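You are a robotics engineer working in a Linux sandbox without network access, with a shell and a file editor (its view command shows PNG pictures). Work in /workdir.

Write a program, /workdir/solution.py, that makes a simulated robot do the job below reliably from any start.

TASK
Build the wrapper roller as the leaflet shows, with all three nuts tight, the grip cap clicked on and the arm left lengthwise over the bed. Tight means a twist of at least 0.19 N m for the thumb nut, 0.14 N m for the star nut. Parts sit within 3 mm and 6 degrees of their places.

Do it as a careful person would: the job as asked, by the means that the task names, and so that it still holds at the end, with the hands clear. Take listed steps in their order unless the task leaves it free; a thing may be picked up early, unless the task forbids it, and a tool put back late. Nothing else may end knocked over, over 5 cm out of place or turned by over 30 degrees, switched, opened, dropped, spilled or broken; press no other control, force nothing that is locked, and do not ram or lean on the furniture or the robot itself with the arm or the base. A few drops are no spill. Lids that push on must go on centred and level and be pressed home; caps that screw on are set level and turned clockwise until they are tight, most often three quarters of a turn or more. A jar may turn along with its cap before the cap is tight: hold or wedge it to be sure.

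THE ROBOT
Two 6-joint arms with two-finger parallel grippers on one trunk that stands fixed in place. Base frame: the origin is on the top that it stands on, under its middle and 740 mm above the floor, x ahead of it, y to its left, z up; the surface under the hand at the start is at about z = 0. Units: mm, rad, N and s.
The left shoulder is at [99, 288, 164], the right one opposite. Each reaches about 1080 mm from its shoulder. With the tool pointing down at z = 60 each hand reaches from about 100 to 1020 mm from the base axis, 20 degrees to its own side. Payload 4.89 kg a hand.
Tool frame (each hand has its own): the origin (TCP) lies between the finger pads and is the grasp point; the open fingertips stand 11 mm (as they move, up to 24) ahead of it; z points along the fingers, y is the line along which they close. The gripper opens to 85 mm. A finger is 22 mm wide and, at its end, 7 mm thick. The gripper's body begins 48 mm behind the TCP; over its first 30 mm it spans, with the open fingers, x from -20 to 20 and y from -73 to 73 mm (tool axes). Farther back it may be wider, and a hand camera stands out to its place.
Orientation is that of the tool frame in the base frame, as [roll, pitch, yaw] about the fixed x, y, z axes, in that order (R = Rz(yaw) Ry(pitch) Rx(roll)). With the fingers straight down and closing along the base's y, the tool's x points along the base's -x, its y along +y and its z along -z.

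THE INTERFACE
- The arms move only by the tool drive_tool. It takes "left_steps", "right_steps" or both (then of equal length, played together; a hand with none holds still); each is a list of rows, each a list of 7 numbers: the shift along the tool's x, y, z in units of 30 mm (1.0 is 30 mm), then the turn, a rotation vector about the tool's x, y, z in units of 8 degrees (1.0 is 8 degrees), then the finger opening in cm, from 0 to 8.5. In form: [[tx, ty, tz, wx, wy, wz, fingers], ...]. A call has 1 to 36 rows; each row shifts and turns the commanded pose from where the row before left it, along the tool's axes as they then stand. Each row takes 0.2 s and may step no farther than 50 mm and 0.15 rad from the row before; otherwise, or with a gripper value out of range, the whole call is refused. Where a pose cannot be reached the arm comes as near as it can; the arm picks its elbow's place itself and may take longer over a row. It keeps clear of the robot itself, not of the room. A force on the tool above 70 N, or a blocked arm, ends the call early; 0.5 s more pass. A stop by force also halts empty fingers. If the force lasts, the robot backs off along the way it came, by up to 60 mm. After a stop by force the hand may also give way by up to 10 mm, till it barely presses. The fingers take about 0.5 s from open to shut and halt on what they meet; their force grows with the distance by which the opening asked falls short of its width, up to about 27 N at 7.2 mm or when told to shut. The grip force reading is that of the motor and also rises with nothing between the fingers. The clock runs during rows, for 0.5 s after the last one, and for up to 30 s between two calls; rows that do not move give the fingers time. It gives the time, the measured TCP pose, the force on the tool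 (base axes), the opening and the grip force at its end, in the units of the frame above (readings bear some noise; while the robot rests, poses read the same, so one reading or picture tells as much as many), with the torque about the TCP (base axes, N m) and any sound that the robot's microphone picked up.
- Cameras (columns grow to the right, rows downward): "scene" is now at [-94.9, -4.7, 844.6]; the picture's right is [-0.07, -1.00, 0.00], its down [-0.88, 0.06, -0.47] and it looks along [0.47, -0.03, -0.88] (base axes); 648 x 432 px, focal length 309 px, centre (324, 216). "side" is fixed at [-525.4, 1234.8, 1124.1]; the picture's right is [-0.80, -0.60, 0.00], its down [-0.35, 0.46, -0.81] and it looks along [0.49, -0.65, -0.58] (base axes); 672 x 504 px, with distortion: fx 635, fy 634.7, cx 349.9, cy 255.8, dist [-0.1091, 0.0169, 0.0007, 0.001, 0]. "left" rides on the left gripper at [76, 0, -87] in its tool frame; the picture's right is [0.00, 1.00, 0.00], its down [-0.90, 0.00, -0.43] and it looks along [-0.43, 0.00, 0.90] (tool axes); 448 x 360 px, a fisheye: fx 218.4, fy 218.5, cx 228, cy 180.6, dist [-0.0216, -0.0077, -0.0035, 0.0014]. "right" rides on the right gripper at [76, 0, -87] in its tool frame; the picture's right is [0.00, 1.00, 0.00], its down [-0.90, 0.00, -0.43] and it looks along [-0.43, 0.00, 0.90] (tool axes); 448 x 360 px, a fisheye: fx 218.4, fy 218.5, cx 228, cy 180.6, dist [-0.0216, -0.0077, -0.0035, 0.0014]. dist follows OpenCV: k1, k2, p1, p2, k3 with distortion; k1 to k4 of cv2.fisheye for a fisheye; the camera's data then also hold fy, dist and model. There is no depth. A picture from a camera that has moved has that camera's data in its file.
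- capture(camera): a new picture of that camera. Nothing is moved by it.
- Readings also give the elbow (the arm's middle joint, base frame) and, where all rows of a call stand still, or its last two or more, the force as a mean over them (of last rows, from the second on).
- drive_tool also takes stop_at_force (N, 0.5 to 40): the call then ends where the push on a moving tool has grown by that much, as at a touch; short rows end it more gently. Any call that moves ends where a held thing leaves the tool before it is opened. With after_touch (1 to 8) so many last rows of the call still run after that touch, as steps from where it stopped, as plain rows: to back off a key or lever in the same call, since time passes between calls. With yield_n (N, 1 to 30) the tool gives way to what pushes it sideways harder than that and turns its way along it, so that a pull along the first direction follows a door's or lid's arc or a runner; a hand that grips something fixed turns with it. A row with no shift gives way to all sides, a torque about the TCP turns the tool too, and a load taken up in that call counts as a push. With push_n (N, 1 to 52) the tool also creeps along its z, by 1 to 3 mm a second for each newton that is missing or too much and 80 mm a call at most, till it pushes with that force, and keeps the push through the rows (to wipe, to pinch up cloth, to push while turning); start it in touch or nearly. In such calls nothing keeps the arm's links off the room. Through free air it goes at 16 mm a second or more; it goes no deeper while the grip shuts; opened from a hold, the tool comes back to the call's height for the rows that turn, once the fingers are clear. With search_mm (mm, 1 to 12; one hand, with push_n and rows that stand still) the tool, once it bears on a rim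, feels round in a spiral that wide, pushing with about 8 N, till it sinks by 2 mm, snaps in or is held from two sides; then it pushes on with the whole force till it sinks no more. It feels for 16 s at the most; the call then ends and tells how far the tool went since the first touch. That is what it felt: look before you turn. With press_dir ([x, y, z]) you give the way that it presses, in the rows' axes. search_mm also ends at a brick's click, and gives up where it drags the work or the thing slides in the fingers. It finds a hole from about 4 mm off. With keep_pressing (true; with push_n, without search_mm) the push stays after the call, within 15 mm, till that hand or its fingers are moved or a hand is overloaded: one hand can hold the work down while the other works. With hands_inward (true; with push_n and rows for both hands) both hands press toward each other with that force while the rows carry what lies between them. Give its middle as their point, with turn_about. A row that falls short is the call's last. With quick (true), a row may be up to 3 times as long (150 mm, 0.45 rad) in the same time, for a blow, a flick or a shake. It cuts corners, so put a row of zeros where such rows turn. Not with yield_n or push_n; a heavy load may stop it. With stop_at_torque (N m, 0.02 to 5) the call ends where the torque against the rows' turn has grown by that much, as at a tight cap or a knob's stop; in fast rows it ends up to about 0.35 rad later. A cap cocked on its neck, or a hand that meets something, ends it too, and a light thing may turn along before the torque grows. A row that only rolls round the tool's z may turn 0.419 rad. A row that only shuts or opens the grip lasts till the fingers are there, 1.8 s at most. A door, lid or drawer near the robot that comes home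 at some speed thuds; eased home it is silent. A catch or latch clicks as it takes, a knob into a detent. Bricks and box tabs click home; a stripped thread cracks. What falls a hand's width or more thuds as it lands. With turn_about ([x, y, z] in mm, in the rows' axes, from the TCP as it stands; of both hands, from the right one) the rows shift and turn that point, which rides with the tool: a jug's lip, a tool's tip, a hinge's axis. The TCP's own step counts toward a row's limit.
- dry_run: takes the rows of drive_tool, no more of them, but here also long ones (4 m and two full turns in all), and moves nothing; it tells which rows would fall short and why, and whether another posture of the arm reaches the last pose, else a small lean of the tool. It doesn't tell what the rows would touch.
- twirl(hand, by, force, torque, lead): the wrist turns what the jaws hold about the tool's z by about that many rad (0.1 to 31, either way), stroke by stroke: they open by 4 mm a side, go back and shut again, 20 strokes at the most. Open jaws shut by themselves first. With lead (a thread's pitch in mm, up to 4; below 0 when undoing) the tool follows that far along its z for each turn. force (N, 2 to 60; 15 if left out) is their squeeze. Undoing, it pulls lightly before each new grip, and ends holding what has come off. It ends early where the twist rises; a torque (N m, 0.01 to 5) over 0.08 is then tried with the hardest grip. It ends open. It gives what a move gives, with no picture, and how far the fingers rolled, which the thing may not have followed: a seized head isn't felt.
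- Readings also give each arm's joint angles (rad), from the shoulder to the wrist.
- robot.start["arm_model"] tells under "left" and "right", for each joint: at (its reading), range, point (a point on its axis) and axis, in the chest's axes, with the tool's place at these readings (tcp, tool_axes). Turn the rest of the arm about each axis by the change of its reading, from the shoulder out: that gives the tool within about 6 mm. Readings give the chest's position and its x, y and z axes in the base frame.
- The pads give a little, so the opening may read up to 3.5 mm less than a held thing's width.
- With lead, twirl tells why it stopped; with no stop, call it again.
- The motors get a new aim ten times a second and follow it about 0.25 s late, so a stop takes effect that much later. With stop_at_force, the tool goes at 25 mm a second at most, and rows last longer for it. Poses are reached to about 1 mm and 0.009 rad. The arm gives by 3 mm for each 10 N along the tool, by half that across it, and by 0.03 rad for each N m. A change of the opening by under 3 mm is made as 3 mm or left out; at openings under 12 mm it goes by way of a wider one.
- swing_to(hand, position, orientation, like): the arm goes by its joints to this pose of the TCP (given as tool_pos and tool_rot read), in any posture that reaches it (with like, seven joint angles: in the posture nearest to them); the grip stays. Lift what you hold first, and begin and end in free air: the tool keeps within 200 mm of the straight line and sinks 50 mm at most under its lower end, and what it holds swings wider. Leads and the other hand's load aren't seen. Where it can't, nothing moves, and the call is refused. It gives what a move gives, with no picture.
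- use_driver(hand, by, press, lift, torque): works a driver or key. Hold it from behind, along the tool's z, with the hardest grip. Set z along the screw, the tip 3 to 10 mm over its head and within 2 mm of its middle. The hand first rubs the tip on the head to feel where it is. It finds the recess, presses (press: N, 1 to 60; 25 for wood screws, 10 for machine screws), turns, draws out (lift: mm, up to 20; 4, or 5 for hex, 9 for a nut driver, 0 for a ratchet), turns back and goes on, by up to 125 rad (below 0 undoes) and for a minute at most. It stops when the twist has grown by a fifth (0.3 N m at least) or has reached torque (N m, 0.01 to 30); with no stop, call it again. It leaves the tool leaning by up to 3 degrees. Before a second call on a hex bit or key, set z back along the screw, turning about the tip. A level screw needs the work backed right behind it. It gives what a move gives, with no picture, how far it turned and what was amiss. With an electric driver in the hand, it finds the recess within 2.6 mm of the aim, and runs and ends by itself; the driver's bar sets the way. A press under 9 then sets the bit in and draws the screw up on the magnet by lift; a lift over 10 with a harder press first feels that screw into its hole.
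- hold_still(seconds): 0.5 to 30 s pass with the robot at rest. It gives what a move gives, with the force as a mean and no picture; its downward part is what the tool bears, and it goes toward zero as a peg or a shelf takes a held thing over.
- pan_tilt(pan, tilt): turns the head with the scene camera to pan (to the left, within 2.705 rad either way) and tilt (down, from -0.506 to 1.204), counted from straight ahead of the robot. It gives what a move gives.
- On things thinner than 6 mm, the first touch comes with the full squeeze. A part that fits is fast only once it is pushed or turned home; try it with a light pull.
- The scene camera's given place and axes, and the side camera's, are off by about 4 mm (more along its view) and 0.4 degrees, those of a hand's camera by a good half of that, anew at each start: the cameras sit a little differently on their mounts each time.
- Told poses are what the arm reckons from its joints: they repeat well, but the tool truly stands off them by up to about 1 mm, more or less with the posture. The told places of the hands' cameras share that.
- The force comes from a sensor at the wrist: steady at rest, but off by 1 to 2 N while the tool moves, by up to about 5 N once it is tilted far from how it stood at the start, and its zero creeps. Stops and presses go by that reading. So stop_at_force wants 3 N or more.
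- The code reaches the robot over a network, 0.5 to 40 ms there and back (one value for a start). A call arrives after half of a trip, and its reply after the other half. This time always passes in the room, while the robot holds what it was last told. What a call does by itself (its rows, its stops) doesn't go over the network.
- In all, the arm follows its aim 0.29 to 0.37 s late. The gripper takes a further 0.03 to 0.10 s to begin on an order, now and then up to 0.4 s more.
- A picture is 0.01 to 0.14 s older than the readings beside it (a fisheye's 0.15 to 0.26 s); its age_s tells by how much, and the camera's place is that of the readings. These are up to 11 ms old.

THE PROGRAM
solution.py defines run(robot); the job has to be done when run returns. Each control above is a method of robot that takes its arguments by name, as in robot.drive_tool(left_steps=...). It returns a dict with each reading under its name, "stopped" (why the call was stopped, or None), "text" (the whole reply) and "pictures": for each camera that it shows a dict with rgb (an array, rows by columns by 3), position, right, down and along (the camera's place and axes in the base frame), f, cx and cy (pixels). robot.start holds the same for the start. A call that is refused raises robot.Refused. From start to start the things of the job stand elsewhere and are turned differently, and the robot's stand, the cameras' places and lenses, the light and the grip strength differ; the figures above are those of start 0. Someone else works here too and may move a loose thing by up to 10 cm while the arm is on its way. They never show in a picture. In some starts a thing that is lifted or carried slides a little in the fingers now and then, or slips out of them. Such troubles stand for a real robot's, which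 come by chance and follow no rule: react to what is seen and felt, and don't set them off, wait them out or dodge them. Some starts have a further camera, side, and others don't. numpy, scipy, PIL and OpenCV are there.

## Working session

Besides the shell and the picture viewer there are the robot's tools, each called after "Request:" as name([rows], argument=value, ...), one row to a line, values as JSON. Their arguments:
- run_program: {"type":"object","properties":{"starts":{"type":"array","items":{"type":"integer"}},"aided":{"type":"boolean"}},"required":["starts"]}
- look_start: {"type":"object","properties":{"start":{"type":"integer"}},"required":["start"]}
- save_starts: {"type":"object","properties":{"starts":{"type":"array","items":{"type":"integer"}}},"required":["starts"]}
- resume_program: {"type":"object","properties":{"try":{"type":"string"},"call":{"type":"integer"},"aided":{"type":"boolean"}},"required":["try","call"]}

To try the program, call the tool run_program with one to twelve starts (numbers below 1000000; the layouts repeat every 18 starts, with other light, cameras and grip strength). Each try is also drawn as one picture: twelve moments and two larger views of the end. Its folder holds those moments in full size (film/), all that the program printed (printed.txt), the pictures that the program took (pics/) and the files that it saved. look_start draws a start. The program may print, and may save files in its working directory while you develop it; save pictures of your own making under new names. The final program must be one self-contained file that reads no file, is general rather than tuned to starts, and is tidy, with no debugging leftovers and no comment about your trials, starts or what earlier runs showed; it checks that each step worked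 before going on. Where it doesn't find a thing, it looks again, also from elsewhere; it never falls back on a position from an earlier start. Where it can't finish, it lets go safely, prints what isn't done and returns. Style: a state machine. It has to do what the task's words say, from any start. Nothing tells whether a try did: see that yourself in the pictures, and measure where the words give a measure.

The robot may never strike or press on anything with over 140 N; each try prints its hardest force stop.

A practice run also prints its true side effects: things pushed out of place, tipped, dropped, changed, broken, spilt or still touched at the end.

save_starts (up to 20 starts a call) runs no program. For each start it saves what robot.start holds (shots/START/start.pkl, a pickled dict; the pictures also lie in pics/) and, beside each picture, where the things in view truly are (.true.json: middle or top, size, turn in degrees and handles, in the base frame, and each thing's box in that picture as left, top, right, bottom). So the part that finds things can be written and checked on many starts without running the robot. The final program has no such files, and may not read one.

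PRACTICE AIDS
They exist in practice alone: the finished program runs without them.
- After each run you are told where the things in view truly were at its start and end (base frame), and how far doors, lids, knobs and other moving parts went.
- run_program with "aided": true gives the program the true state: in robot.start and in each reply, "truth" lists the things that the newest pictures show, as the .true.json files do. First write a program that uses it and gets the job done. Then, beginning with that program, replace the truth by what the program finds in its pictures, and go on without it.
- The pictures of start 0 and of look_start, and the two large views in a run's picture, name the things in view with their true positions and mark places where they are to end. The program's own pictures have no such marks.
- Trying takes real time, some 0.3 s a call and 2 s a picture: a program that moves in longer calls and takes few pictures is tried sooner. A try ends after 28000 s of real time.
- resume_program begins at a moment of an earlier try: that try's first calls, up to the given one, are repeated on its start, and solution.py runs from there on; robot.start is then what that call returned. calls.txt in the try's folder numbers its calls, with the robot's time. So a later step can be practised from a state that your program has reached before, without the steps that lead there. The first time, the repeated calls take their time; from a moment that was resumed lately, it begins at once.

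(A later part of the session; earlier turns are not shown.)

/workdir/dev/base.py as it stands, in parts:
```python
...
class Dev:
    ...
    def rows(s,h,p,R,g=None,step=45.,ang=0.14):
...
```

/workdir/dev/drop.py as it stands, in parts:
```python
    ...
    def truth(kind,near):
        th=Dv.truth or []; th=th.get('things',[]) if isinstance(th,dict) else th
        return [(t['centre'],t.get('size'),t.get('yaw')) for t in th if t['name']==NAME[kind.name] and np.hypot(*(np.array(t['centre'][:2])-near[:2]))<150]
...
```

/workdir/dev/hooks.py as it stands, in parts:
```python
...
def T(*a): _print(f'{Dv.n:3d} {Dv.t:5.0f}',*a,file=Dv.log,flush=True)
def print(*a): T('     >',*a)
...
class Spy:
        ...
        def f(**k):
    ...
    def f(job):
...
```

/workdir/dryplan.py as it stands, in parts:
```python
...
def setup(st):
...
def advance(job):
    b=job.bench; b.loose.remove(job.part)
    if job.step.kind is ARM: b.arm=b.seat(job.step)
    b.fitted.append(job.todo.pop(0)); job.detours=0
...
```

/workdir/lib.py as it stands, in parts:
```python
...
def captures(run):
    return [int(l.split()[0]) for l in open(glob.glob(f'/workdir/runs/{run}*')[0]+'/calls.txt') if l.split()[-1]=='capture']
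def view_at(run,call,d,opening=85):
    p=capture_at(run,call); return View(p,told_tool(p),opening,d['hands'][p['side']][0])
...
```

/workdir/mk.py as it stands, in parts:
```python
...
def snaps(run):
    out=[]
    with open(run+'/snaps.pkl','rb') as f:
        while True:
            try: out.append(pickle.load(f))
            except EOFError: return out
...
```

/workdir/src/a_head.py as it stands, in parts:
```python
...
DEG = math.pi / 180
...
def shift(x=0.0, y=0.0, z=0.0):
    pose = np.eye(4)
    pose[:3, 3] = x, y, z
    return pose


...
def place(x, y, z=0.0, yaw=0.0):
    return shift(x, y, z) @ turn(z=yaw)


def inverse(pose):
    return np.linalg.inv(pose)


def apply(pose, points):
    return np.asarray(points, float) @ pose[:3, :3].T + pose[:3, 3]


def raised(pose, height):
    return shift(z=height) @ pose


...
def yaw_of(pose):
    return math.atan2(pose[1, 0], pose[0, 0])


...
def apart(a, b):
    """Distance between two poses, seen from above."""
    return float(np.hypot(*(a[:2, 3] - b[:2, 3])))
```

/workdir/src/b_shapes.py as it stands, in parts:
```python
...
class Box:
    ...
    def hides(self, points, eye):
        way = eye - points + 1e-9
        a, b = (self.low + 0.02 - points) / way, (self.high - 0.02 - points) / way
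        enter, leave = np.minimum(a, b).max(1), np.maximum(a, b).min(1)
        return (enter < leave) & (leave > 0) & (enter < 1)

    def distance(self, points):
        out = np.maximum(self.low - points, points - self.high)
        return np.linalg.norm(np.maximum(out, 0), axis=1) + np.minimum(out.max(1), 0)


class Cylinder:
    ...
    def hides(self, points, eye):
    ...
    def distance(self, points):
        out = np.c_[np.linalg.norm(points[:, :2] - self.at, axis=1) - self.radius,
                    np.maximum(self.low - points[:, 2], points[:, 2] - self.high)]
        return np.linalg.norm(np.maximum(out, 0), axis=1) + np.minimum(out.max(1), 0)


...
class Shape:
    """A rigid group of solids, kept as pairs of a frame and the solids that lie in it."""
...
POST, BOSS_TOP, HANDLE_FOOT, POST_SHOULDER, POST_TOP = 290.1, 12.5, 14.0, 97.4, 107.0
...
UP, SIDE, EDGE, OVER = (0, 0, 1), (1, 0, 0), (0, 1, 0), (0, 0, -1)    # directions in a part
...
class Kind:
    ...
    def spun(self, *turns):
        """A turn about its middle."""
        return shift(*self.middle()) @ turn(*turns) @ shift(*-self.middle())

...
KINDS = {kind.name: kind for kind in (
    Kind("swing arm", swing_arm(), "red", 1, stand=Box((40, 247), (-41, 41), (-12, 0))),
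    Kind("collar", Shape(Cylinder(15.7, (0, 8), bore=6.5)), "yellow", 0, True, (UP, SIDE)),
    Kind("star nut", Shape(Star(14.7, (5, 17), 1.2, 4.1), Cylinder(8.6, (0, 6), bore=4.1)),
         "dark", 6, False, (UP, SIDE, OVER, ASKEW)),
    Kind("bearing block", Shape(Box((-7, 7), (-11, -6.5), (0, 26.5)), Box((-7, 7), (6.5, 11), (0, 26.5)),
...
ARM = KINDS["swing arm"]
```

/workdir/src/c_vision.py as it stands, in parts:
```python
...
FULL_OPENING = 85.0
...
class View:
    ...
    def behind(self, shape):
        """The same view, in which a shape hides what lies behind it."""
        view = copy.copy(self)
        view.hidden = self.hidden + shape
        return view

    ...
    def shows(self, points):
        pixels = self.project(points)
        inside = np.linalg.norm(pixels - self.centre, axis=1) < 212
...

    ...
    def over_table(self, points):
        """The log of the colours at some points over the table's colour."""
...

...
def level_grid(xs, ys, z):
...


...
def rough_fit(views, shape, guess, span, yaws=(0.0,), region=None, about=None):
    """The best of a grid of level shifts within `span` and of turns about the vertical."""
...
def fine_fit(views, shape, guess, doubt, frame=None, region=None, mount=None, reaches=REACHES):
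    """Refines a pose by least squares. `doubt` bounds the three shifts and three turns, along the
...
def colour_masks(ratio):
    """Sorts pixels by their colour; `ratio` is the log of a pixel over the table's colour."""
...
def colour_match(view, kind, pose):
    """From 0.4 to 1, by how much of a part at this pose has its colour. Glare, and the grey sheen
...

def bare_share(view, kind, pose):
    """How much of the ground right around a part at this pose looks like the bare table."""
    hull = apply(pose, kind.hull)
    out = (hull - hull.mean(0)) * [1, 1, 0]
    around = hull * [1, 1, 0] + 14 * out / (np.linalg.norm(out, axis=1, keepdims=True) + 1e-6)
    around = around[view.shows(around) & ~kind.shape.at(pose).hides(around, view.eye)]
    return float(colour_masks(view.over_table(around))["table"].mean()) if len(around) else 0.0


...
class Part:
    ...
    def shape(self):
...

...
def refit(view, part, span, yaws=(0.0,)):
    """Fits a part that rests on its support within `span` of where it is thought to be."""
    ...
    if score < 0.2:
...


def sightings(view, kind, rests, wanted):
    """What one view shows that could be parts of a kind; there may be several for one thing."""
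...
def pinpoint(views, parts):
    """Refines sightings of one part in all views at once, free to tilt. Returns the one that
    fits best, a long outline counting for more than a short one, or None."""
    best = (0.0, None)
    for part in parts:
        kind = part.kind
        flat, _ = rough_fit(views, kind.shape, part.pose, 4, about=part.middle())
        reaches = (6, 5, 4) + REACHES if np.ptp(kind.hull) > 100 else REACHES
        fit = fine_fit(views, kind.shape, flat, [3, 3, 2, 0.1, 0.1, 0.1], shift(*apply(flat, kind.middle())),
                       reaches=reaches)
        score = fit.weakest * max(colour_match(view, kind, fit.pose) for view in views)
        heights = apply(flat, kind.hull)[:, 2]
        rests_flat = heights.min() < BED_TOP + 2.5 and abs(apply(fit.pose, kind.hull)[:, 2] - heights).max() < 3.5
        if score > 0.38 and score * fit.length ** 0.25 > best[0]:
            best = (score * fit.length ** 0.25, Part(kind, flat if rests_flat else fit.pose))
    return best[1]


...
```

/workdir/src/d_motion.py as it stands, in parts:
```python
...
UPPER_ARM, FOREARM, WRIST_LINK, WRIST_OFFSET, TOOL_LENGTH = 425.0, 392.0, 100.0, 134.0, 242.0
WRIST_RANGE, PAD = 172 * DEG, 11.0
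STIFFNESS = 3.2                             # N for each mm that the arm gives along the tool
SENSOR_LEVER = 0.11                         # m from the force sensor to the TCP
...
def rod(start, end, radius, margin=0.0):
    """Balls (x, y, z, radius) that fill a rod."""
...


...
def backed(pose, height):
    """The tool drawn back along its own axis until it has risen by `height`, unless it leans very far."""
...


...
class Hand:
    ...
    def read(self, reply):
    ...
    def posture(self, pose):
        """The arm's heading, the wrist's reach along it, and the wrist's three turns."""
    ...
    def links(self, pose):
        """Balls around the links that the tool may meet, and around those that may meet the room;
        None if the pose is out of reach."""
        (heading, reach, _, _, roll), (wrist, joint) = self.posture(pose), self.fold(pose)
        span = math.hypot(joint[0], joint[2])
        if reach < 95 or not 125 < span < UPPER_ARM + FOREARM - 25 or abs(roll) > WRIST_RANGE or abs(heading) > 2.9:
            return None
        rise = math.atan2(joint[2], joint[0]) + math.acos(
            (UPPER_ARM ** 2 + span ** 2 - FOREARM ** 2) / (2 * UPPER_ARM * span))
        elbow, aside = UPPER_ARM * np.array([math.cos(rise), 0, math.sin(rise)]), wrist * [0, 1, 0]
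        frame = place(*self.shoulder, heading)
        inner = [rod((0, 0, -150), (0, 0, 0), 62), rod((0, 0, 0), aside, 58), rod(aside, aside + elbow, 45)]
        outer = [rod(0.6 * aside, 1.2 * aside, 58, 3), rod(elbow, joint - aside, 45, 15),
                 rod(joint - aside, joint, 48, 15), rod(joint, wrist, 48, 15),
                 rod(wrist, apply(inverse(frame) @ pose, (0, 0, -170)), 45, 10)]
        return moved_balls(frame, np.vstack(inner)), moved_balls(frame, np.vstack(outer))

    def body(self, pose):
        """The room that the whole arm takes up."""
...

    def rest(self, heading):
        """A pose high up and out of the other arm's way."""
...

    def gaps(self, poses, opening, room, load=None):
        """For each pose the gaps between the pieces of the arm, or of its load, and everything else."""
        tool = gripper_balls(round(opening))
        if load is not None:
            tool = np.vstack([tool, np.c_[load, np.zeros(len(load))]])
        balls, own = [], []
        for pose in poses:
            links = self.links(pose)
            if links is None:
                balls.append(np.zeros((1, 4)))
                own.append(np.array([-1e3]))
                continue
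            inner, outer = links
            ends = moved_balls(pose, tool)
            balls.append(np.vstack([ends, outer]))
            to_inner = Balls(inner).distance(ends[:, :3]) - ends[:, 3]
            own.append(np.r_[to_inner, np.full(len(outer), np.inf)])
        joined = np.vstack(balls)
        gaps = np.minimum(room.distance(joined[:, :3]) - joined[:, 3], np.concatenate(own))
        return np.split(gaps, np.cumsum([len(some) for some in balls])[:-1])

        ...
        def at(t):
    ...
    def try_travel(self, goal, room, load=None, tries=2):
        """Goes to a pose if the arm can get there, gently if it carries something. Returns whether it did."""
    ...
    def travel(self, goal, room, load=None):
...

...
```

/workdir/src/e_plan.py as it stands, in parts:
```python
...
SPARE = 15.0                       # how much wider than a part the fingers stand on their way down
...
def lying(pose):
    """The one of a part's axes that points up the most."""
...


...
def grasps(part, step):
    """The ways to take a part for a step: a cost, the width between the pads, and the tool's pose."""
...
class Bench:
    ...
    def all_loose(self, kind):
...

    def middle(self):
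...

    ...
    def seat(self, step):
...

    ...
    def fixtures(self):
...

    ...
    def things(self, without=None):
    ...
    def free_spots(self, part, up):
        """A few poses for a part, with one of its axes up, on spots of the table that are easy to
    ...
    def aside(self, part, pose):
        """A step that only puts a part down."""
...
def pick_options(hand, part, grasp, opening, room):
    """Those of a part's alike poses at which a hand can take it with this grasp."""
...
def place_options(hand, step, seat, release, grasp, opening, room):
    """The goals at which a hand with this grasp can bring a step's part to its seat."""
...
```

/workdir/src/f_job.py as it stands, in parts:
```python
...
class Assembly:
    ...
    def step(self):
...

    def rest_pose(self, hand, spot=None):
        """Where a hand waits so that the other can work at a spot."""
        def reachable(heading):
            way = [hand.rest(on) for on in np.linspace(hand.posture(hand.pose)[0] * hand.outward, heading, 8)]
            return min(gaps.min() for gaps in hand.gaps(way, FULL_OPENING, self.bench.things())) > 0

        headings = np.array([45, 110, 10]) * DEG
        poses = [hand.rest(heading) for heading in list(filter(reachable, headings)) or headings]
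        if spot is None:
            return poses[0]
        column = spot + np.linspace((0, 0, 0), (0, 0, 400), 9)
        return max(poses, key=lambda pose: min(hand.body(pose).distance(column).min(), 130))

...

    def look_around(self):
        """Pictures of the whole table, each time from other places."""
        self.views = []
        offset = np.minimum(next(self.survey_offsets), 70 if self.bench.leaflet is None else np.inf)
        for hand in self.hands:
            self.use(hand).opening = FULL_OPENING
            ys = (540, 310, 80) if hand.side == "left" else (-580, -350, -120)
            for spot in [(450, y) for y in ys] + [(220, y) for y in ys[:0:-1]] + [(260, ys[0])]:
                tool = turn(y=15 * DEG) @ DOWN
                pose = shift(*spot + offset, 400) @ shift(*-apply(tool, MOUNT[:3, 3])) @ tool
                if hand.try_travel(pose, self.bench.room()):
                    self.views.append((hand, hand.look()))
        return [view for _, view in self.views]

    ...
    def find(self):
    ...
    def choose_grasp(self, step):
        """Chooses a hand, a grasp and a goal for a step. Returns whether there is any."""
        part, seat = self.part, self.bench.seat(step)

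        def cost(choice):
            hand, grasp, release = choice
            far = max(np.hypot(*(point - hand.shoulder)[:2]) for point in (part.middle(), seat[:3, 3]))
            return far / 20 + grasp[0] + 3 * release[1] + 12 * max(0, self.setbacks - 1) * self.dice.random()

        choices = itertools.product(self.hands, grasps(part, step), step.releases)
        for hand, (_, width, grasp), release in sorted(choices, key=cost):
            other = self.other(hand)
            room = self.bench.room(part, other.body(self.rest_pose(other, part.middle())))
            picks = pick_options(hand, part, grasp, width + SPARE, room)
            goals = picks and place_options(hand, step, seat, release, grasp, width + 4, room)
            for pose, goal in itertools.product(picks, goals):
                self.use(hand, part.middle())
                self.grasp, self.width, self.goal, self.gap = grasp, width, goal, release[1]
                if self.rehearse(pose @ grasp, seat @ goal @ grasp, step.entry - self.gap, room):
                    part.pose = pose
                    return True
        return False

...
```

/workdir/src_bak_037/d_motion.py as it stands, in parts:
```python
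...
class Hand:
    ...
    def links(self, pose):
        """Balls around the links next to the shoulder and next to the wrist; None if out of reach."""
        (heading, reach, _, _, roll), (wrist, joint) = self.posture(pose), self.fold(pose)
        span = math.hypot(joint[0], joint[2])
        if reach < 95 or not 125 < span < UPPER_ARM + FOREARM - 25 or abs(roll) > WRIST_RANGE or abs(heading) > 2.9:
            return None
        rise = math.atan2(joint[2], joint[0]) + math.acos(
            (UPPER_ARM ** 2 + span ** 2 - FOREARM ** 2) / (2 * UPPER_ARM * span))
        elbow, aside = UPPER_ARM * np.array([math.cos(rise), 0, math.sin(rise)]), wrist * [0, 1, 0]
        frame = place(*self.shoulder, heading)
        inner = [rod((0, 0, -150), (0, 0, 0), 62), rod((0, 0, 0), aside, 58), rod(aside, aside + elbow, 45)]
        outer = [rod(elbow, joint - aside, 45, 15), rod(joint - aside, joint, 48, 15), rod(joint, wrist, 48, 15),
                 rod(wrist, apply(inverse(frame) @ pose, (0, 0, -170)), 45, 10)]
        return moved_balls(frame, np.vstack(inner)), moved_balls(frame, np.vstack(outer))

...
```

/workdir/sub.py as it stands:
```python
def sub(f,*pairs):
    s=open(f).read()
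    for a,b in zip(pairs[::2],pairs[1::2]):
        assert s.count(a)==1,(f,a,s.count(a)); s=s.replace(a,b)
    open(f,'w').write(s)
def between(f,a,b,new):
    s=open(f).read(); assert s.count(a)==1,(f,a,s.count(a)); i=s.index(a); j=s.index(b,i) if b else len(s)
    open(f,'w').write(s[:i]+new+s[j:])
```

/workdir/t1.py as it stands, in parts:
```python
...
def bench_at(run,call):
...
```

```bash
cd /workdir && cat d1.txt d2.txt | tail -4; cat > t10.py <<'E'
from t1 import *
import re
for run in sorted(glob.glob('runs/03[1679]_*')+glob.glob('runs/032_*')):
    run=run[5:]; S=snaps(run); out=[]
    for l in open(f'runs/{run}/trace.txt'):
        m=re.match(r'\s*(\d+)\s+\d+\s+fit (\d+) pick q=([\d.]+)',l)
        if not m or float(m[3])<.3: continue
        call=int(m[1]); d=[d for d in S if d['n']<=call and d['state']=='PICK'][-1]
        k,pose,_=d['loose'][d['part']] if isinstance(d['part'],int) else d['part']; kind=KINDS[k]
        if OVER not in kind.ups: continue
        try: v=view_at(run,call,d,d['job']['width']+15)
        except Exception as e: continue
        up=lying(pose); flip=kind.spun(*math.pi*np.array(EDGE if abs(up[1]) else SIDE))
        yaws=np.arange(-3,4)*3*DEG if kind.fold or up!=UP else (0.,)
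        a=refit(v,Part(kind,pose),14,yaws); b=refit(v,Part(kind,a.pose@flip),3,(0.,))
        sa,sb=[f.weakest*f.length**.25*colour_match(v,kind,f.pose) for f in(a,b)]
        out.append(f'{k[:3]}{"" if up==UP else "v" if up==OVER else "-"}#{m[2]}:{b.quality/(a.quality+1e-6):.2f}/{sb/(sa+1e-6):.2f}')
    print(run,*out,flush=True)
E
python3 t10.py
```

```text
13 i6 i6 l l l r l32 l32 r15 rg8 l l r r l25 l r 11
14 i0o0 i2o0 l l* l15 r25>[390,-548] r l32 l32 r15 rg18 r* l l* r25>[375,-548] r l25 l l15>[405,352] l 63
16 i6 i5 l l l r15>[375,-554] r l32 l32 l* rg8 l r* r r r25* l r 11
17 o6 o6 l l r* r l32 l32 l* rg8 l l l* r l25 l l 10
031_start21 thu#1:0.64/0.69 thu#4:0.66/0.78 sta#6:0.45/0.44 stav#9:0.99/0.81 sta#12:0.44/0.49 cap#14:0.88/0.92 capv#17:1.13/1.07 capv#19:1.15/1.09 cap-#21:0.94/0.99 cap#23:1.04/1.15 bea#30:0.84/0.92 bea-#33:0.87/0.79 bea#35:0.89/1.07
032_start29 sta#35:0.52/0.59 bea#41:0.95/1.00 bea#47:0.87/0.88 thu#78:0.60/0.65 thu#86:0.73/0.86 thu#88:0.64/0.59 cap#107:0.92/1.00
032_start32
032_start33
032_start38 sta#41:0.45/0.47 bea#49:0.98/0.99 bea#55:0.91/0.93 thu#85:0.55/0.57 thu#91:0.56/0.60 cap#109:0.87/0.92
032_start40 sta#30:0.43/0.35 bea#36:0.94/1.14 bea#42:0.93/1.01 thu#72:0.56/0.56 thu#78:0.72/0.75 cap#101:0.90/1.00 cap#106:0.89/0.93
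032_start42
036_start32
037_start43 sta#21:0.45/0.53 bea#29:0.87/0.91 bea#35:1.06/1.18 thu#68:0.62/0.70 thu#71:0.62/0.71 thu#78:0.64/0.66 cap#100:0.88/0.94 cap#103:0.92/1.01
037_start44 sta#20:0.43/0.50 bea#27:1.02/1.08 bea#33:0.90/1.04 thu#63:0.55/0.57 thu#69:0.55/0.59 cap#88:0.90/0.94
037_start50
037_start52 sta#23:0.61/0.64 sta#25:0.46/0.55 bea#31:1.07/1.12 bea#38:1.02/1.13 thu#84:0.56/0.58 thu#90:0.64/0.69 cap#108:0.89/0.96 cap#110:0.88/0.92
039_start45 sta#30:0.66/0.62 sta#32:0.40/0.46 bea#40:0.88/0.99 bea#48:0.87/0.98 thu#91:0.61/0.60 thu#105:0.60/0.61 thu#107:0.56/0.66 thu#109:0.52/0.53 thu#111:0.49/0.56 thu#113:0.60/0.67 thu#115:0.55/0.61 thu#117:0.54/0.57 thu#119:0.49/0.55 thu#121:0.54/0.61 thu#123:0.55/0.59 thu#125:0.54/0.57 thu#127:0.55/0.60 thu#129:0.56/0.61 thu#131:0.54/0.59
039_start46 sta#30:0.73/0.86 bea#39:0.91/0.99 bea#48:0.90/1.02
039_start48 sta#25:0.60/0.65 bea#33:0.97/1.20 bea#42:1.13/1.19 thu#82:0.62/0.65 thu#99:0.63/0.65 thu#101:0.66/0.69 thu#103:0.60/0.68 thu#105:0.59/0.65 thu#107:0.82/0.90 thu#109:0.56/0.62 thu#111:0.76/0.80 thu#113:0.59/0.67 thu#115:0.52/0.57 thu#117:0.57/0.62 thu#119:0.55/0.59 thu#121:0.59/0.67
039_start49 sta#25:0.53/0.52 bea#33:0.91/1.06 bea#41:0.84/1.00 thu#89:0.56/0.60 thu#104:0.80/0.89 thu#116:0.76/0.76 thu#128:0.86/0.98
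039_start51
039_start53 sta#30:0.43/0.49 bea#39:0.91/1.01 bea#47:0.78/0.90 beav#49:1.07/1.21 bea-#51:1.24/1.21 bea#53:1.12/0.89 bea#55:1.12/0.92
039_start60 sta#27:0.40/0.42 bea#35:0.90/1.14 bea#43:0.90/1.04 thu#91:0.67/0.73 thu#99:0.70/0.78
039_start68 sta#25:0.52/0.54 sta#27:0.45/0.57 bea#35:0.83/0.91 bea#43:0.88/0.59 bea#45:0.89/0.96 thu#86:0.63/0.65 thu#101:0.69/0.72 thu#103:0.63/0.72 thu#108:0.53/0.56 thu#110:0.56/0.58 thu#112:0.58/0.65 thu#114:0.59/0.63 thu#116:0.53/0.56 thu#118:0.55/0.52 thu#120:0.54/0.54 thu#122:0.58/0.59 thu#124:0.53/0.56 thu#126:0.55/0.59 thu#128:0.54/0.56 thu#130:0.61/0.62 thu#132:0.55/0.57
```

```bash
cd /workdir && cat > t11.py <<'E'
from t1 import *
import re
def silhouette_match(view, kind, pose):
    hull = apply(pose, kind.hull) - view.eye
    cast = hull * hull[:, 2].max() / hull[:, 2:] + view.eye
    grid = level_grid(*np.linspace(cast.min(0) - 3, cast.max(0) + 3, 50).T[:2], cast[0, 2]).reshape(-1, 3)
    grid = grid[view.shows(grid)]
    if not len(grid): return 0,0
    inside = kind.shape.at(pose).hides(2 * grid - view.eye, view.eye)
    coloured = colour_masks(view.over_table(grid))[kind.colour]
    return (inside & coloured).sum() / ((inside | coloured).sum() + 1), (inside & coloured).sum() / (inside.sum() + 1)
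for a in '039_start53:534 039_start46:442 036_start32:263 036_start32:275 031_start21:533'.split():
    run,call=a.split(':'); call=int(call); kind=KINDS['bearing block']
    c=[x for x in captures(run) if x<=call][-3:]
    d,b=bench_at(run,c[0])
    views=[view_at(run,x,d,85).behind(b.fixtures()+b.feet) for x in c]
    rests=[raised(kind.rest(up),h) for up in kind.ups for h in (0,10)]
    found=sorted([p for v in views for p in sightings(v,kind,rests,b.unknown)],key=lambda p:-p.score)[:12]
    print(a); rows=[]
    for n,part in enumerate(found):
        pose,_=rough_fit(views,kind.shape,part.pose,4,about=part.middle())
        fit=fine_fit(views,kind.shape,pose,[3,3,2,.1,.1,.1],shift(*apply(pose,kind.middle())))
        col=max(colour_match(v,kind,fit.pose) for v in views); sc=fit.weakest*col
        rows.append((sc*fit.length**.25,fit.pose[2,:3].round(1),np.array([silhouette_match(v,kind,fit.pose) for v in views]).T))
    rows.sort(key=lambda r:-r[0]); kept=[]
    for r in rows:
        if all(r[1]@k[1]<.8 for k in kept): kept.append(r); print(f'   {r[0]:.2f}',r[1],r[2][0],r[2][1])
for run in ['039_start53','031_start21','039_start48','037_start52','037_start43']:
    S=snaps(run); out=[]
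    for l in open(f'runs/{run}/trace.txt'):
        m=re.match(r'\s*(\d+)\s+\d+\s+fit (\d+) pick q=([\d.]+)',l)
        if not m or float(m[3])<.3: continue
        call=int(m[1]); d=[d for d in S if d['n']<=call and d['state']=='PICK'][-1]
        k,pose,_=d['loose'][d['part']] if isinstance(d['part'],int) else d['part']; kind=KINDS[k]
        if k!='bearing block': continue
        v=view_at(run,call,d,d['job']['width']+15)
        up=lying(pose); flip=kind.spun(*math.pi*np.array(EDGE if abs(up[1]) else SIDE))
        a=refit(v,Part(kind,pose),14,np.arange(-3,4)*3*DEG); b=refit(v,Part(kind,a.pose@flip),3,(0.,))
        out.append(f'#{m[2]}:{silhouette_match(v,kind,a.pose)[0]:.2f}/{silhouette_match(v,kind,b.pose)[0]:.2f}')
    print(run,*out,flush=True)
E
python3 t11.py
cat > t12.py <<'E'
from dryplan import *
for st in range(18):
    job=setup(st); b=job.bench; out=[]
    for h in job.hands:
        hs=np.arange(-60,131,10); g=[h.gaps([h.rest(a*DEG)],85,b.things())[0].min() for a in hs]
        out.append((h.side,h.shoulder.round()[:2].tolist(),{int(a):round(x) for a,x in zip(hs,g) if x<10}))
    print(st,*out)
E
python3 t12.py
```

```text
039_start53:534
   2.58 [-0. -0.  1.] [0.87 0.83 0.88] [0.97 0.98 0.96]
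   2.53 [ 0. -0. -1.] [0.8  0.68 0.91] [0.9  0.83 0.99]
   2.29 [-0.  1.  0.] [0.7  0.69 0.71] [0.79 0.76 0.84]
   1.42 [1. 0. 0.] [0.4  0.57 0.43] [0.6  0.79 0.53]
039_start46:442
   2.83 [0. 0. 1.] [0.78 0.89 0.86] [0.78 0.92 0.93]
   2.46 [-0.  0. -1.] [0.67 0.87 0.6 ] [0.7  0.89 0.73]
   2.08 [-0.   1.  -0.2] [0.72 0.86 0.7 ] [0.72 0.89 0.72]
   1.09 [ 1.  -0.1 -0. ] [0.52 0.38 0.67] [0.59 0.55 0.84]
036_start32:263
   2.37 [-0.  0.  1.] [0.   0.89 0.88] [0.   0.96 0.91]
   1.86 [ 0.  0. -1.] [0.  0.8 0.7] [0.   0.89 0.78]
   1.34 [0.1 1.  0.1] [0.   0.42 0.37] [0.   0.57 0.5 ]
   1.15 [ 1.  -0.1  0. ] [0.   0.48 0.39] [0.   0.71 0.57]
036_start32:275
   2.58 [-0.  0.  1.] [0.85 0.86 0.86] [1.   0.95 0.89]
   2.15 [ 0.  0. -1.] [0.74 0.8  0.7 ] [0.9  0.89 0.78]
   1.78 [-0.1  1.  -0.1] [0.64 0.72 0.71] [0.79 0.8  0.71]
   1.67 [ 1.  -0.1  0.2] [0.5  0.37 0.41] [0.67 0.62 0.58]
031_start21:533
   2.79 [ 1. -0.  0.] [0.77 0.64 0.81] [0.99 0.99 0.97]
   2.07 [0.  1.  0.1] [0.69 0.35 0.6 ] [0.85 0.55 0.76]
   1.67 [ 0.1 -0.1 -1. ] [0.51 0.4  0.52] [0.87 0.65 0.77]
   1.59 [0. 0. 1.] [0.43 0.45 0.55] [0.73 0.73 0.78]
039_start53 #39:0.87/0.87 #47:0.90/0.90 #49:0.47/0.82 #51:0.50/0.71 #53:0.84/0.89 #55:0.84/0.88
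031_start21 #30:0.86/0.86 #33:0.80/0.48 #35:0.82/0.84
039_start48 #33:0.87/0.88 #42:0.91/0.93
037_start52 #31:0.83/0.85 #38:0.84/0.84
037_start43 #29:0.86/0.88 #35:0.90/0.91
0 ('left', [60.0, 420.0], {}) ('right', [60.0, -420.0], {})
1 ('left', [60.0, 420.0], {}) ('right', [60.0, -420.0], {40: 2, 50: -9, 60: -5})
2 ('left', [60.0, 420.0], {}) ('right', [60.0, -420.0], {})
3 ('left', [60.0, 420.0], {}) ('right', [60.0, -420.0], {})
4 ('left', [60.0, 420.0], {}) ('right', [60.0, -420.0], {})
5 ('left', [60.0, 420.0], {}) ('right', [60.0, -420.0], {})
6 ('left', [60.0, 420.0], {}) ('right', [60.0, -420.0], {})
7 ('left', [60.0, 420.0], {}) ('right', [60.0, -420.0], {})
8 ('left', [60.0, 420.0], {}) ('right', [60.0, -420.0], {})
9 ('left', [60.0, 420.0], {}) ('right', [60.0, -420.0], {})
10 ('left', [60.0, 420.0], {}) ('right', [60.0, -420.0], {})
11 ('left', [60.0, 420.0], {}) ('right', [60.0, -420.0], {90: -3, 100: -2})
12 ('left', [60.0, 420.0], {}) ('right', [60.0, -420.0], {})
13 ('left', [60.0, 420.0], {}) ('right', [60.0, -420.0], {})
14 ('left', [60.0, 420.0], {}) ('right', [60.0, -420.0], {20: 1, 30: 0})
15 ('left', [60.0, 420.0], {}) ('right', [60.0, -420.0], {80: -5, 90: -11, 100: -1})
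16 ('left', [60.0, 420.0], {}) ('right', [60.0, -420.0], {})
17 ('left', [60.0, 420.0], {}) ('right', [60.0, -420.0], {})
```

```bash
cd /workdir && cat > t13.py <<'E'
from dryplan import *
for st in range(18):
    job=setup(st); b=job.bench; arm,=b.all_loose(ARM); p=apply(arm.pose,(POST,0,POST_TOP))
    h=min(job.hands,key=lambda h:np.hypot(*(p-h.shoulder)[:2])); d=(p-h.shoulder)[:2]
    if np.hypot(*d)<260: print(st,h.side,np.hypot(*d).round(1),np.arctan2(d[1],d[0])/DEG,p)
E
python3 t13.py; ls runs | grep -E "start(1|19|11|29|14|32|50|68|15|33|51)$" | tr '\n' ' '; for r in 030_start19 031_start19 032_start29 032_start33 036_start32 039_start68 039_start51; do echo $r; grep -E "find_mount|fit . pick|fit .. pick" runs/$r/trace.txt 2>/dev/null | head -5 | cut -c1-170; done
```

```text
1 right 189.1 37.45774359489073 [ 210.  -305.1  119. ]
11 right 198.9 -4.316164956114026 [ 258.4  -434.97  119.  ]
12 right 244.6 48.041916963854185 [ 223.52 -238.13  119.  ]
13 right 255.1 45.31640196015506 [ 239.46 -238.75  119.  ]
14 right 202.3 64.3774651135326 [ 147.58 -237.39  119.  ]
15 right 185.7 1.195763923151001 [ 245.55 -416.02  119.  ]
16 right 246.3 55.12577266900423 [ 200.95 -218.    119.  ]
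006_start1 006_start11 006_start14 029_start19 032_start29 032_start32 032_start33 034_start32 034_start33 035_start32 036_start32 037_start50 038_start50 039_start51 039_start68 030_start19
031_start19
032_start29
 62    80    fit 1 find_mount q=0.73 seen=0.58 d= [-0.41  0.47  0.    0.    0.   -0.12] at [ 184.17 -153.45   12.  ] -75.3
 62    80    fit 2 find_mount q=0.73 seen=0.94 d= [ 0.05  0.69  0.   -0.    0.   -0.04] at [ 182.59 -153.79   12.  ] -75.2
 62    80    fit 3 find_mount q=0.75 seen=0.54 d= [-0.99  0.17  0.   -0.    0.   -0.24] at [ 183.89 -154.58   12.  ] -75.4
 62    80    fit 4 find_mount q=0.71 seen=0.76 d= [ 0.1   0.1   0.   -0.   -0.   -0.05] at [ 184.9  -154.96   12.  ] -75.2
 62    80    fit 5 find_mount q=0.74 seen=0.56 d= [-0.01 -0.47 -0.   -0.   -0.   -0.2 ] at [ 185.49 -155.32   12.  ] -75.3
032_start33
 60    78    fit 1 find_mount q=0.63 seen=0.69 d= [-1.28 -0.41 -0.   -0.   -0.   -0.66] at [ 187.34 -130.36   12.  ] -78.8
 60    78    fit 2 find_mount q=0.69 seen=0.88 d= [ 0.34  0.05 -0.    0.    0.   -0.41] at [ 186.74 -131.55   12.  ] -78.6
 60    78    fit 3 find_mount q=0.61 seen=0.61 d= [-1.26 -0.67 -0.   -0.    0.   -0.73] at [ 188.43 -133.35   12.  ] -78.9
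 60    78    fit 4 find_mount q=0.68 seen=0.68 d= [-0.4  -0.15 -0.   -0.   -0.   -0.51] at [ 191.34 -131.63   12.  ] -78.7
 60    78    fit 5 find_mount q=0.69 seen=0.64 d= [-0.43 -0.54 -0.   -0.   -0.   -0.6 ] at [ 191.66 -129.93   12.  ] -78.8
036_start32
180   274    fit 1 pick q=0.72 w=0.65 seen=1.00 d= [ 0.54 -0.01  0.    0.    0.   -0.42] at [ 149.29 -507.93    0.  ] -60.5
198   308    fit 3 pick q=0.72 w=0.70 seen=1.00 d= [ 0.29 -0.19  0.    0.   -0.   -1.19] at [ 469.41 -254.31    0.  ] 61.8
292   530    fit 13 pick q=0.73 w=0.71 seen=1.00 d= [ 0.7  -0.79 -0.   -0.   -0.   -3.05] at [ 35.77 125.62  -0.  ] -118.3
311   558    fit 19 pick q=0.59 w=0.52 seen=1.00 d= [-0.45 -0.07  0.   -0.   -0.    1.35] at [293.36 186.27   0.  ] -141.8
332   596    fit 25 pick q=0.90 w=0.89 seen=1.00 d= [-0.44  0.18  0.   -0.   -0.    0.05] at [ 283.3  -461.75    0.  ] -31.6
039_start68
 59    78    fit 1 find_mount q=0.70 w=0.67 seen=1.00 d= [ 0.21  0.18  0.15 -0.05 -0.35  0.01] at [109.63  49.68  12.15] -79.9 mount [-0.18  0.44 -2.14 -0.02  0.02 -0.03]
 92   135    fit 2 find_mount q=0.71 w=0.64 seen=1.00 d= [-0.27  1.84  0.    0.19 -0.06 -0.3 ] at [109.43  49.84  12.15] -80.0 mount [-0.75  1.72 -3.24 -0.38  0.36  0.27]
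105   166    fit 3 pick q=0.83 w=0.79 seen=1.00 d= [ 0.24 -0.66 -0.   -0.    0.   -0.  ] at [140.66 104.87  -0.  ] -90.0
127   197    fit 13 pick q=0.73 w=0.65 seen=0.59 d= [-0.1  -0.34 -0.    0.    0.   -0.18] at [109.78  49.59  12.15] -80.2
156   244    fit 17 pick q=0.90 w=0.87 seen=1.00 d= [-0.02 -0.16  0.    0.   -0.   -0.  ] at [330.72 420.1   -0.  ] 60.0
039_start51
 60    78    fit 1 find_mount q=0.72 w=0.70 seen=1.00 d= [ 0.04  0.04  0.13 -0.38 -0.32 -0.19] at [ 189.23 -131.05   12.13] -78.8 mount [ 1.8  -0.21  0.71 -0.44  0.14  0.
 82   115    fit 2 find_mount q=0.24 w=0.22 seen=1.00 d= [ 3.32 -0.48 -0.13 -0.32  0.86  0.26] at [ 189.47 -147.02   12.  ] -76.4 mount [  4.59   5.34 -20.8   -0.19  -0.7
141   195    fit 3 find_mount q=0.73 w=0.71 seen=1.00 d= [ 0.06  0.1   0.18 -0.43 -0.32 -0.24] at [ 168.72 -157.88   12.18] -70.1 mount [ 1.95 -0.21  0.87 -0.43  0.09  0.
163   231    fit 4 find_mount q=0.74 w=0.71 seen=1.00 d= [-0.03 -0.09  1.11 -0.09 -0.21  0.25] at [ 168.85 -157.23   13.29] -70.0 mount [ 2.43  1.16 -4.05 -0.07 -0.14 -0.
172   260    fit 5 pick q=0.84 w=0.81 seen=1.00 d= [-0.03  0.02 -0.   -0.    0.    0.  ] at [345.07 116.39  -0.  ] 90.0
```

View /workdir/runs/039_start51/film.png

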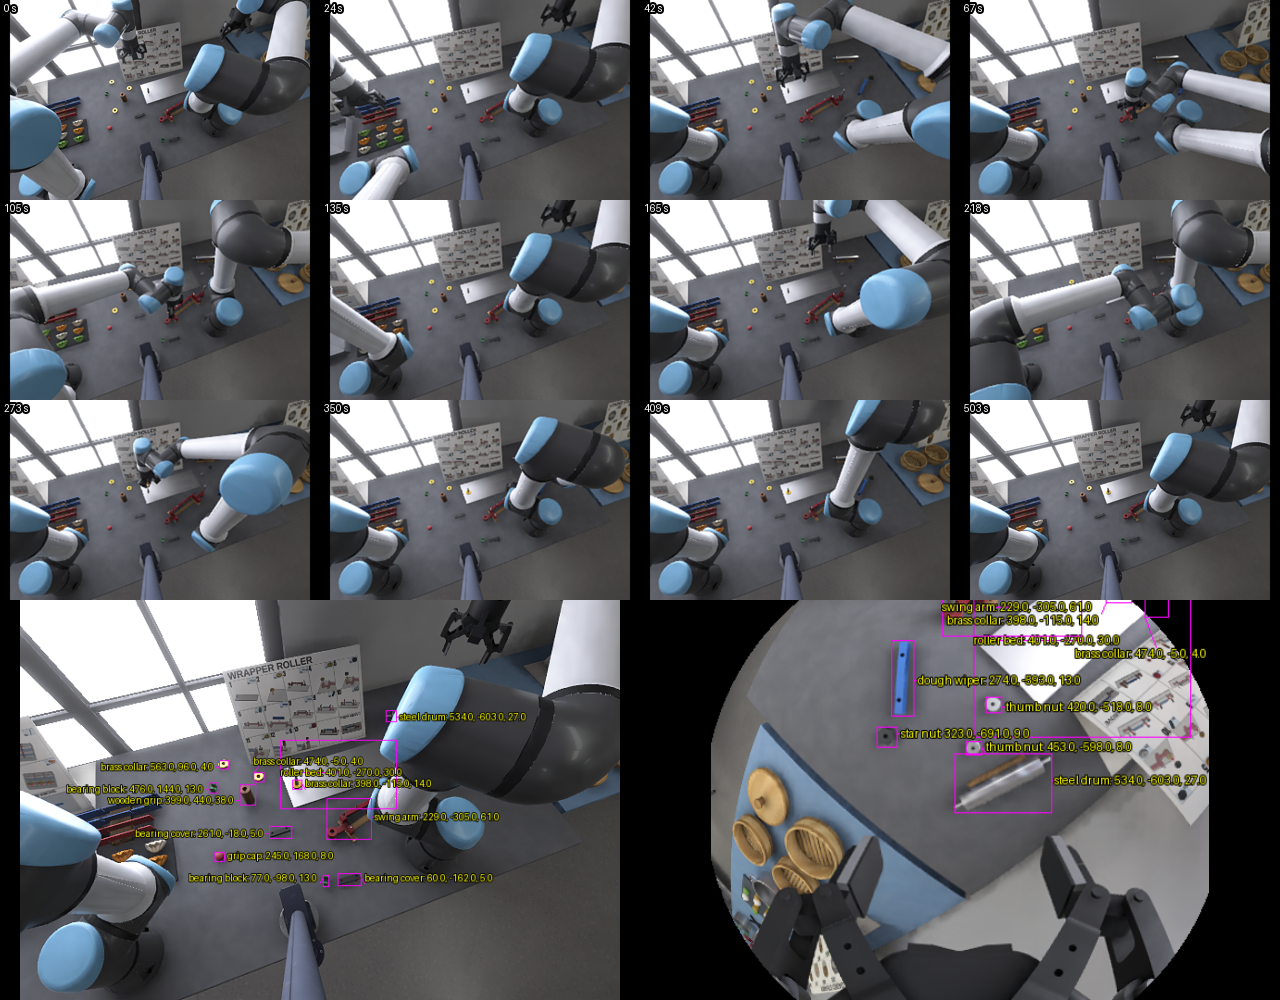

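```bash
cd /workdir && cat > t13.py <<'E'
from dryplan import *
for st in (1,11,14,15):
    job=setup(st); b=job.bench; arm,=b.all_loose(ARM); print(st,arm.pose[:3,3],yaw_of(arm.pose)/DEG, [ (t['centre'],t['yaw']) for t in truth(st) if t['name']=='swing arm'])
for run in ['029_start19','032_start29','032_start32','037_start50','039_start68','032_start33','039_start51']:
    try: S=snaps(run)
    except Exception as e: print(run,e); continue
    out=[]
    for d in S:
        for k,p,s in d['loose']:
            if k=='swing arm':
                t=(p[:2,3].round().tolist(),round(yaw_of(p)/DEG,1),round(np.hypot(*(apply(p,(POST,0,0))[:2]-(60,-420)))))
                if not out or out[-1][1]!=t: out.append((d['n'],t))
    print(run,out)
E
python3 t13.py; python3 - <<'E'
import pickle
s=pickle.load(open('/workdir/shots/1/start.pkl','rb'))
import numpy as np
print({k:np.round(v,1).tolist() if not isinstance(v,dict) else '' for k,v in s['arm_model']['right'].items()})
print(s['right_joint angles'],s['chest position'])
E
```

```text
1 [210. -15.  12.] -90.0 [([213.0, -161.0, 61.0], -90.0)]
11 [ 183.31 -154.75   12.  ] -75.0 [([224.0, -295.0, 61.0], -75.0)]
14 [112.23  50.55  12.  ] -83.0 [([133.0, -94.0, 61.0], -83.0)]
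15 [ 190.2  -131.25   12.  ] -79.0 [([221.0, -274.0, 61.0], -79.0)]
029_start19 [(40, ([193.0, -23.0], -83.0, 200)), (74, ([192.0, -23.0], -82.0, 204))]
032_start29 [(42, ([182.0, -156.0], -75.2, 197)), (84, ([171.0, -166.0], -70.6, 208)), (125, ([154.0, -10.0], -60.0, 287))]
032_start32 [(42, ([109.0, 50.0], -79.7, 210)), (93, ([109.0, 50.0], -79.9, 210))]
037_start50 [(42, ([106.0, 47.0], -79.7, 206)), (93, ([109.0, 50.0], -79.9, 209))]
039_start68 [(41, ([106.0, 47.0], -79.9, 206)), (92, ([109.0, 50.0], -80.0, 209))]
032_start33 [(42, ([190.0, -134.0], -78.1, 189)), (82, ([189.0, -131.0], -78.8, 186))]
039_start51 [(42, ([185.0, -134.0], -78.4, 184)), (82, ([189.0, -131.0], -78.8, 186)), (121, ([170.0, -157.0], -69.9, 210)), (163, ([169.0, -157.0], -70.0, 208)), (210, ([172.0, -160.0], -70.9, 207)), (225, ([171.0, -160.0], -70.7, 208)), (239, ([181.0, -159.0], -73.7, 203)), (252, ([192.0, -159.0], -77.0, 198)), (331, ([199.0, -162.0], -79.6, 194)), (362, ([200.0, -162.0], -79.7, 194))]Traceback (most recent call last):
  File "<stdin>", line 4, in <module>
    return _wrapfunc(a, 'round', decimals=decimals, out=out)
    return _wrapit(obj, method, *args, **kwds)
    result = getattr(arr, method)(*args, **kwds)
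numpy._core._exceptions._UFuncOutputCastingError: Cannot cast ufunc 'multiply' output from dtype('float64') to dtype('bool') with casting rule 'same_kind'
```

```bash
cd /workdir && python3 - <<'E'
exec(open('sub.py').read())
sub('src/d_motion.py','''        """Balls around the links that the tool may meet, and around those that may meet the room;
        None if the pose is out of reach."""''','''        """Balls around the links next to the shoulder and next to the wrist; None if out of reach."""''',
'''        outer = [rod(0.6 * aside, 1.2 * aside, 58, 3), rod(elbow, joint - aside, 45, 15),
                 rod(joint - aside, joint, 48, 15), rod(joint, wrist, 48, 15),
                 rod(wrist, apply(inverse(frame) @ pose, (0, 0, -170)), 45, 10)]
''','''        outer = [rod(elbow, joint - aside, 45, 15), rod(joint - aside, joint, 48, 15), rod(joint, wrist, 48, 15),
                 rod(wrist, apply(inverse(frame) @ pose, (0, 0, -170)), 45, 10)]
''','''    def gaps(self, poses, opening, room, load=None):''','''    def brushes(self, goal, things):
        """Whether the shoulder's housing would brush something as the arm swings round to a pose."""
        headings = np.linspace(self.posture(self.pose)[0], self.posture(goal)[0], 24)
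        ends = [apply(place(*self.shoulder, heading), (0, -self.outward * HOUSING, 0)) for heading in headings]
        gaps = things.distance(np.array(ends))
        return gaps.min() < min(58, gaps[0] - 1)

    def gaps(self, poses, opening, room, load=None):''',
'''WRIST_RANGE, PAD = 172 * DEG, 11.0
''','''WRIST_RANGE, PAD, HOUSING = 172 * DEG, 11.0, 165.0
''')
between('src/f_job.py','    def rest_pose(self, hand, spot=None):','    def look_around(self):','''    def rest_poses(self, hand, spot=None):
        """Where a hand may wait while the other works at a spot, the best first."""
        poses = [hand.rest(heading * DEG) for heading in (45, 110, 10)]
        poses = [pose for pose in poses if not hand.brushes(pose, self.bench.things())] or poses
        if spot is None:
            return poses
        column = spot + np.linspace((0, 0, 0), (0, 0, 400), 9)
        return sorted(poses, key=lambda pose: -min(hand.body(pose).distance(column).min(), 130))

    def use(self, hand, spot=None, rest=None):
        """Only one hand works at a time; the other waits out of its way."""
        other = self.other(hand)
        rest = self.rest_poses(other, spot)[0] if rest is None else rest
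        if apart(other.pose, rest) > 20:
            other.opening = FULL_OPENING
            if not other.try_travel(rest, self.bench.room(idle=Shape()), tries=3):
                hand.try_travel(self.rest_poses(hand)[0], self.bench.room(idle=Shape()), tries=6)
                other.travel(rest, self.bench.room(idle=Shape()))
        self.hand, self.bench.idle = hand, other.body(rest)
        return hand

    def nearest_hand(self, point):
        return self.use(min(self.hands, key=lambda hand: np.linalg.norm(hand.shoulder - point)), point)

''')
sub('src/f_job.py','''        def cost(choice):
            hand, grasp, release = choice
            far = max(np.hypot(*(point - hand.shoulder)[:2]) for point in (part.middle(), seat[:3, 3]))
            return far / 20 + grasp[0] + 3 * release[1] + 12 * max(0, self.setbacks - 1) * self.dice.random()

        choices = itertools.product(self.hands, grasps(part, step), step.releases)
        for hand, (_, width, grasp), release in sorted(choices, key=cost):
            other = self.other(hand)
            room = self.bench.room(part, other.body(self.rest_pose(other, part.middle())))
''','''        def cost(choice):
            (hand, rank, _), grasp, release = choice
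            far = max(np.hypot(*(point - hand.shoulder)[:2]) for point in (part.middle(), seat[:3, 3]))
            chance = 12 * max(0, self.setbacks - 1) * self.dice.random()
            return far / 20 + 25 * rank + grasp[0] + 3 * release[1] + chance

        roles = [(hand, rank, rest) for hand in self.hands
                 for rank, rest in enumerate(self.rest_poses(self.other(hand), part.middle()))]
        choices = itertools.product(roles, grasps(part, step), step.releases)
        for (hand, _, rest), (_, width, grasp), release in sorted(choices, key=cost):
            room = self.bench.room(part, self.other(hand).body(rest))
''','''                self.use(hand, part.middle())
''','''                self.use(hand, rest=rest)
''')
sub('src/c_vision.py','''def bare_share(view, kind, pose):''','''def overlap(view, kind, pose):
    """How well a part's silhouette at this pose agrees with the patch of its colour; 1 if that tells nothing."""
    hull = apply(pose, kind.hull) - view.eye
    cast = view.eye + hull * hull[:, 2].max() / hull[:, 2:]
    grid = level_grid(*np.linspace(cast.min(0) - 3, cast.max(0) + 3, 50).T[:2], cast[0, 2]).reshape(-1, 3)
    if kind.colour != "green" or not view.shows(grid).all():
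        return 1.0
    inside = kind.shape.at(pose).hides(2 * grid - view.eye, view.eye)
    coloured = colour_masks(view.over_table(grid))[kind.colour]
    return (inside & coloured).sum() / ((inside | coloured).sum() + 1)


def bare_share(view, kind, pose):''',
'''        if score > 0.38 and score * fit.length ** 0.25 > best[0]:
            best = (score * fit.length ** 0.25, Part(kind, flat if rests_flat else fit.pose))
''','''        merit = score * fit.length ** 0.25 * np.prod([overlap(view, kind, fit.pose) for view in views])
        if score > 0.38 and merit > best[0]:
            best = (merit, Part(kind, flat if rests_flat else fit.pose))
''')
E
python3 t6.py 039_start51; (python3 dryplan.py 15 0 1 2 3 4 5 6 7 > d1.txt 2>&1 &) ; python3 dryplan.py 14 11 8 9 10 12 13 16 17 > d2.txt 2>&1; sleep 10; cat d1.txt d2.txt
```

```text
039_start51 [ 185.1  -133.79   12.  ] 
   right i 54/54 54/55 54/59 54/54 54/62 59/59 
   left i 59/289 58/58 54/54 53/58 50/54
15 i6 i4 r X(swing arm:no hand can ) r r r32 r32 r rg24 r r r r r25 r r* 9
0 o6 o4 l l l l* l32 l32 r15 rg8 l l15 r r l25 l r* 9
1 i6 i4 l* r l r l32 r32 r rg8 l35 r* l r15>[360,-602] r r25 l r* 10
2 o6 o6 r* r l15 r l32 l32 l* rg18 l l r r l25 l r* 9
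3 i6 i6 l15 l l r l32 l32 r rg8 l r* r r l25 l r* 8
4 o6 o4 l l l r l32 l32 l* rg8 l l l r l25 l r* 9
5 i6 i6 l l l15 r l32 r32* l* rg8 l l r r l25 l l 8
6 i6 o5 l15 l l r l32 l32 r rg8 l l r r l25 l r* 9
7 i6 i4 l l l r l32 l32 l* rg8 l l r r l25 l r* 9
14 i5 i2o0 l* l* l15 r25>[390,-548] r l32 l32 r15 rg18 r* l l* r25>[375,-548] r l25 l l15>[405,352] l 19
11 i6 i4 r15 l*>[210,-224] r r r r32 r32 r rg18 r r r r15>[360,-599] r r25 r r* 11
8 i6 i4 l l l r l32 l32 r rg8 l l r r r25* l l 8
9 i6 i6 l15 l l l* l32 l32 r15 rg8 l r* r r r25 l l 8
10 o6 o6 l l r* r l32 l32 l* rg8 r* l r r l25 l l 8
12 i6 i5 r15 l l15 r l32 l32 l* rg8 l l r r l25 r* l 10
13 i6 i6 l l l r l32 l32 r15 rg8 l l r r l25 l r 10
16 i6 i5 l l l r15>[375,-554] r l32 l32 l* rg8 l r* r r r25 l r 9
17 o6 o6 l l r* r l32 l32 l* rg8 l l l r l25 l l 8
```

```bash
cd /workdir && grep -n "PLAN" runs/032_start33/trace.txt | head -4 | cut -c1-200; grep -n "PLAN" runs/032_start29/trace.txt | head -4 | cut -c1-200; cat > t14.py <<'E'
from dryplan import *
job=setup(15); b=job.bench
job.find(); advance(job); job.find(); part=job.part; step=job.step; L,R=job.hands
print('bed',b.bed[:3,3],yaw_of(b.bed)/DEG)
for h,o in((L,R),(R,L)):
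  for hd in (45,110,10):
    room=b.room(part,o.body(o.rest(hd*DEG)))
    for _,w,g in grasps(part,step):
        picks=pick_options(h,part,g,w+SPARE,room)
        print(h.side,hd,len(picks),'gaps',[round(x.min()) for x in h.gaps([backed(part.pose@g,k) for k in(2.5,30,60)],29,room)],'seat',len(place_options(h,step,b.seat(step),(0,0),g,w+4,room)),
          [(spot[:2,3].round().tolist(),len(place_options(h,b.aside(part,spot),spot,(0,0),g,w+4,room))) for spot in b.free_spots(part,UP)])
E
python3 t14.py
```

```text
21: 88   136 PLAN right part [229.85 -78.32  -0.  ] grasp [ 0.   0.  25.2  0.   0.   0. ] pick [ 43.   357.31  -0.     0.     2.  ] goal [  0.   0.   0.   0.   0. 120.] cpu 0.4
44:109   175 PLAN left part [ 171.05 -166.45   12.71] grasp [167.   31.   26.8   0.    0.    0. ] pick [-64.77 745.47  -0.36  -0.33  -5.81] goal [ 70.37 128.08   0.     0.     0.   -60.  ] cpu 0.2
61:128   213 PLAN right part [154.27 -10.02   0.  ] grasp [167.   31.   26.8   0.    0.    0. ] pick [ 31.23 320.67  -0.     0.   -91.24] goal [0. 0. 0. 0. 0. 0.] cpu 0.2
106:160   266 PLAN right part [334.33  90.48  -0.  ] grasp [ 0.   0.  25.2  0.   0.   0. ] pick [ 48.37 563.87  -0.    -0.    11.63] goal [  0.   0.   0.   0.   0. 150.] cpu 0.3
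bed [ 397.29 -115.02    0.  ] -89.0
left 45 0 gaps [1, -16, -22] seat 1 [([4.0, -768.0], 0), ([4.0, -363.0], 0), ([4.0, -678.0], 0)]
left 110 1 gaps [18, 37, 28] seat 1 [([4.0, -768.0], 0), ([4.0, -363.0], 0), ([4.0, -678.0], 0)]
left 10 1 gaps [18, 45, 43] seat 0 [([4.0, -768.0], 0), ([4.0, -363.0], 0), ([4.0, -678.0], 0)]
right 45 0 gaps [18, 45, 64] seat 1 [([4.0, -768.0], 2), ([4.0, -363.0], 0), ([4.0, -678.0], 2)]
right 110 0 gaps [18, 45, 64] seat 1 [([4.0, -768.0], 2), ([4.0, -363.0], 0), ([4.0, -678.0], 2)]
right 10 0 gaps [18, 45, 64] seat 1 [([4.0, -768.0], 2), ([4.0, -363.0], 0), ([4.0, -678.0], 2)]
```

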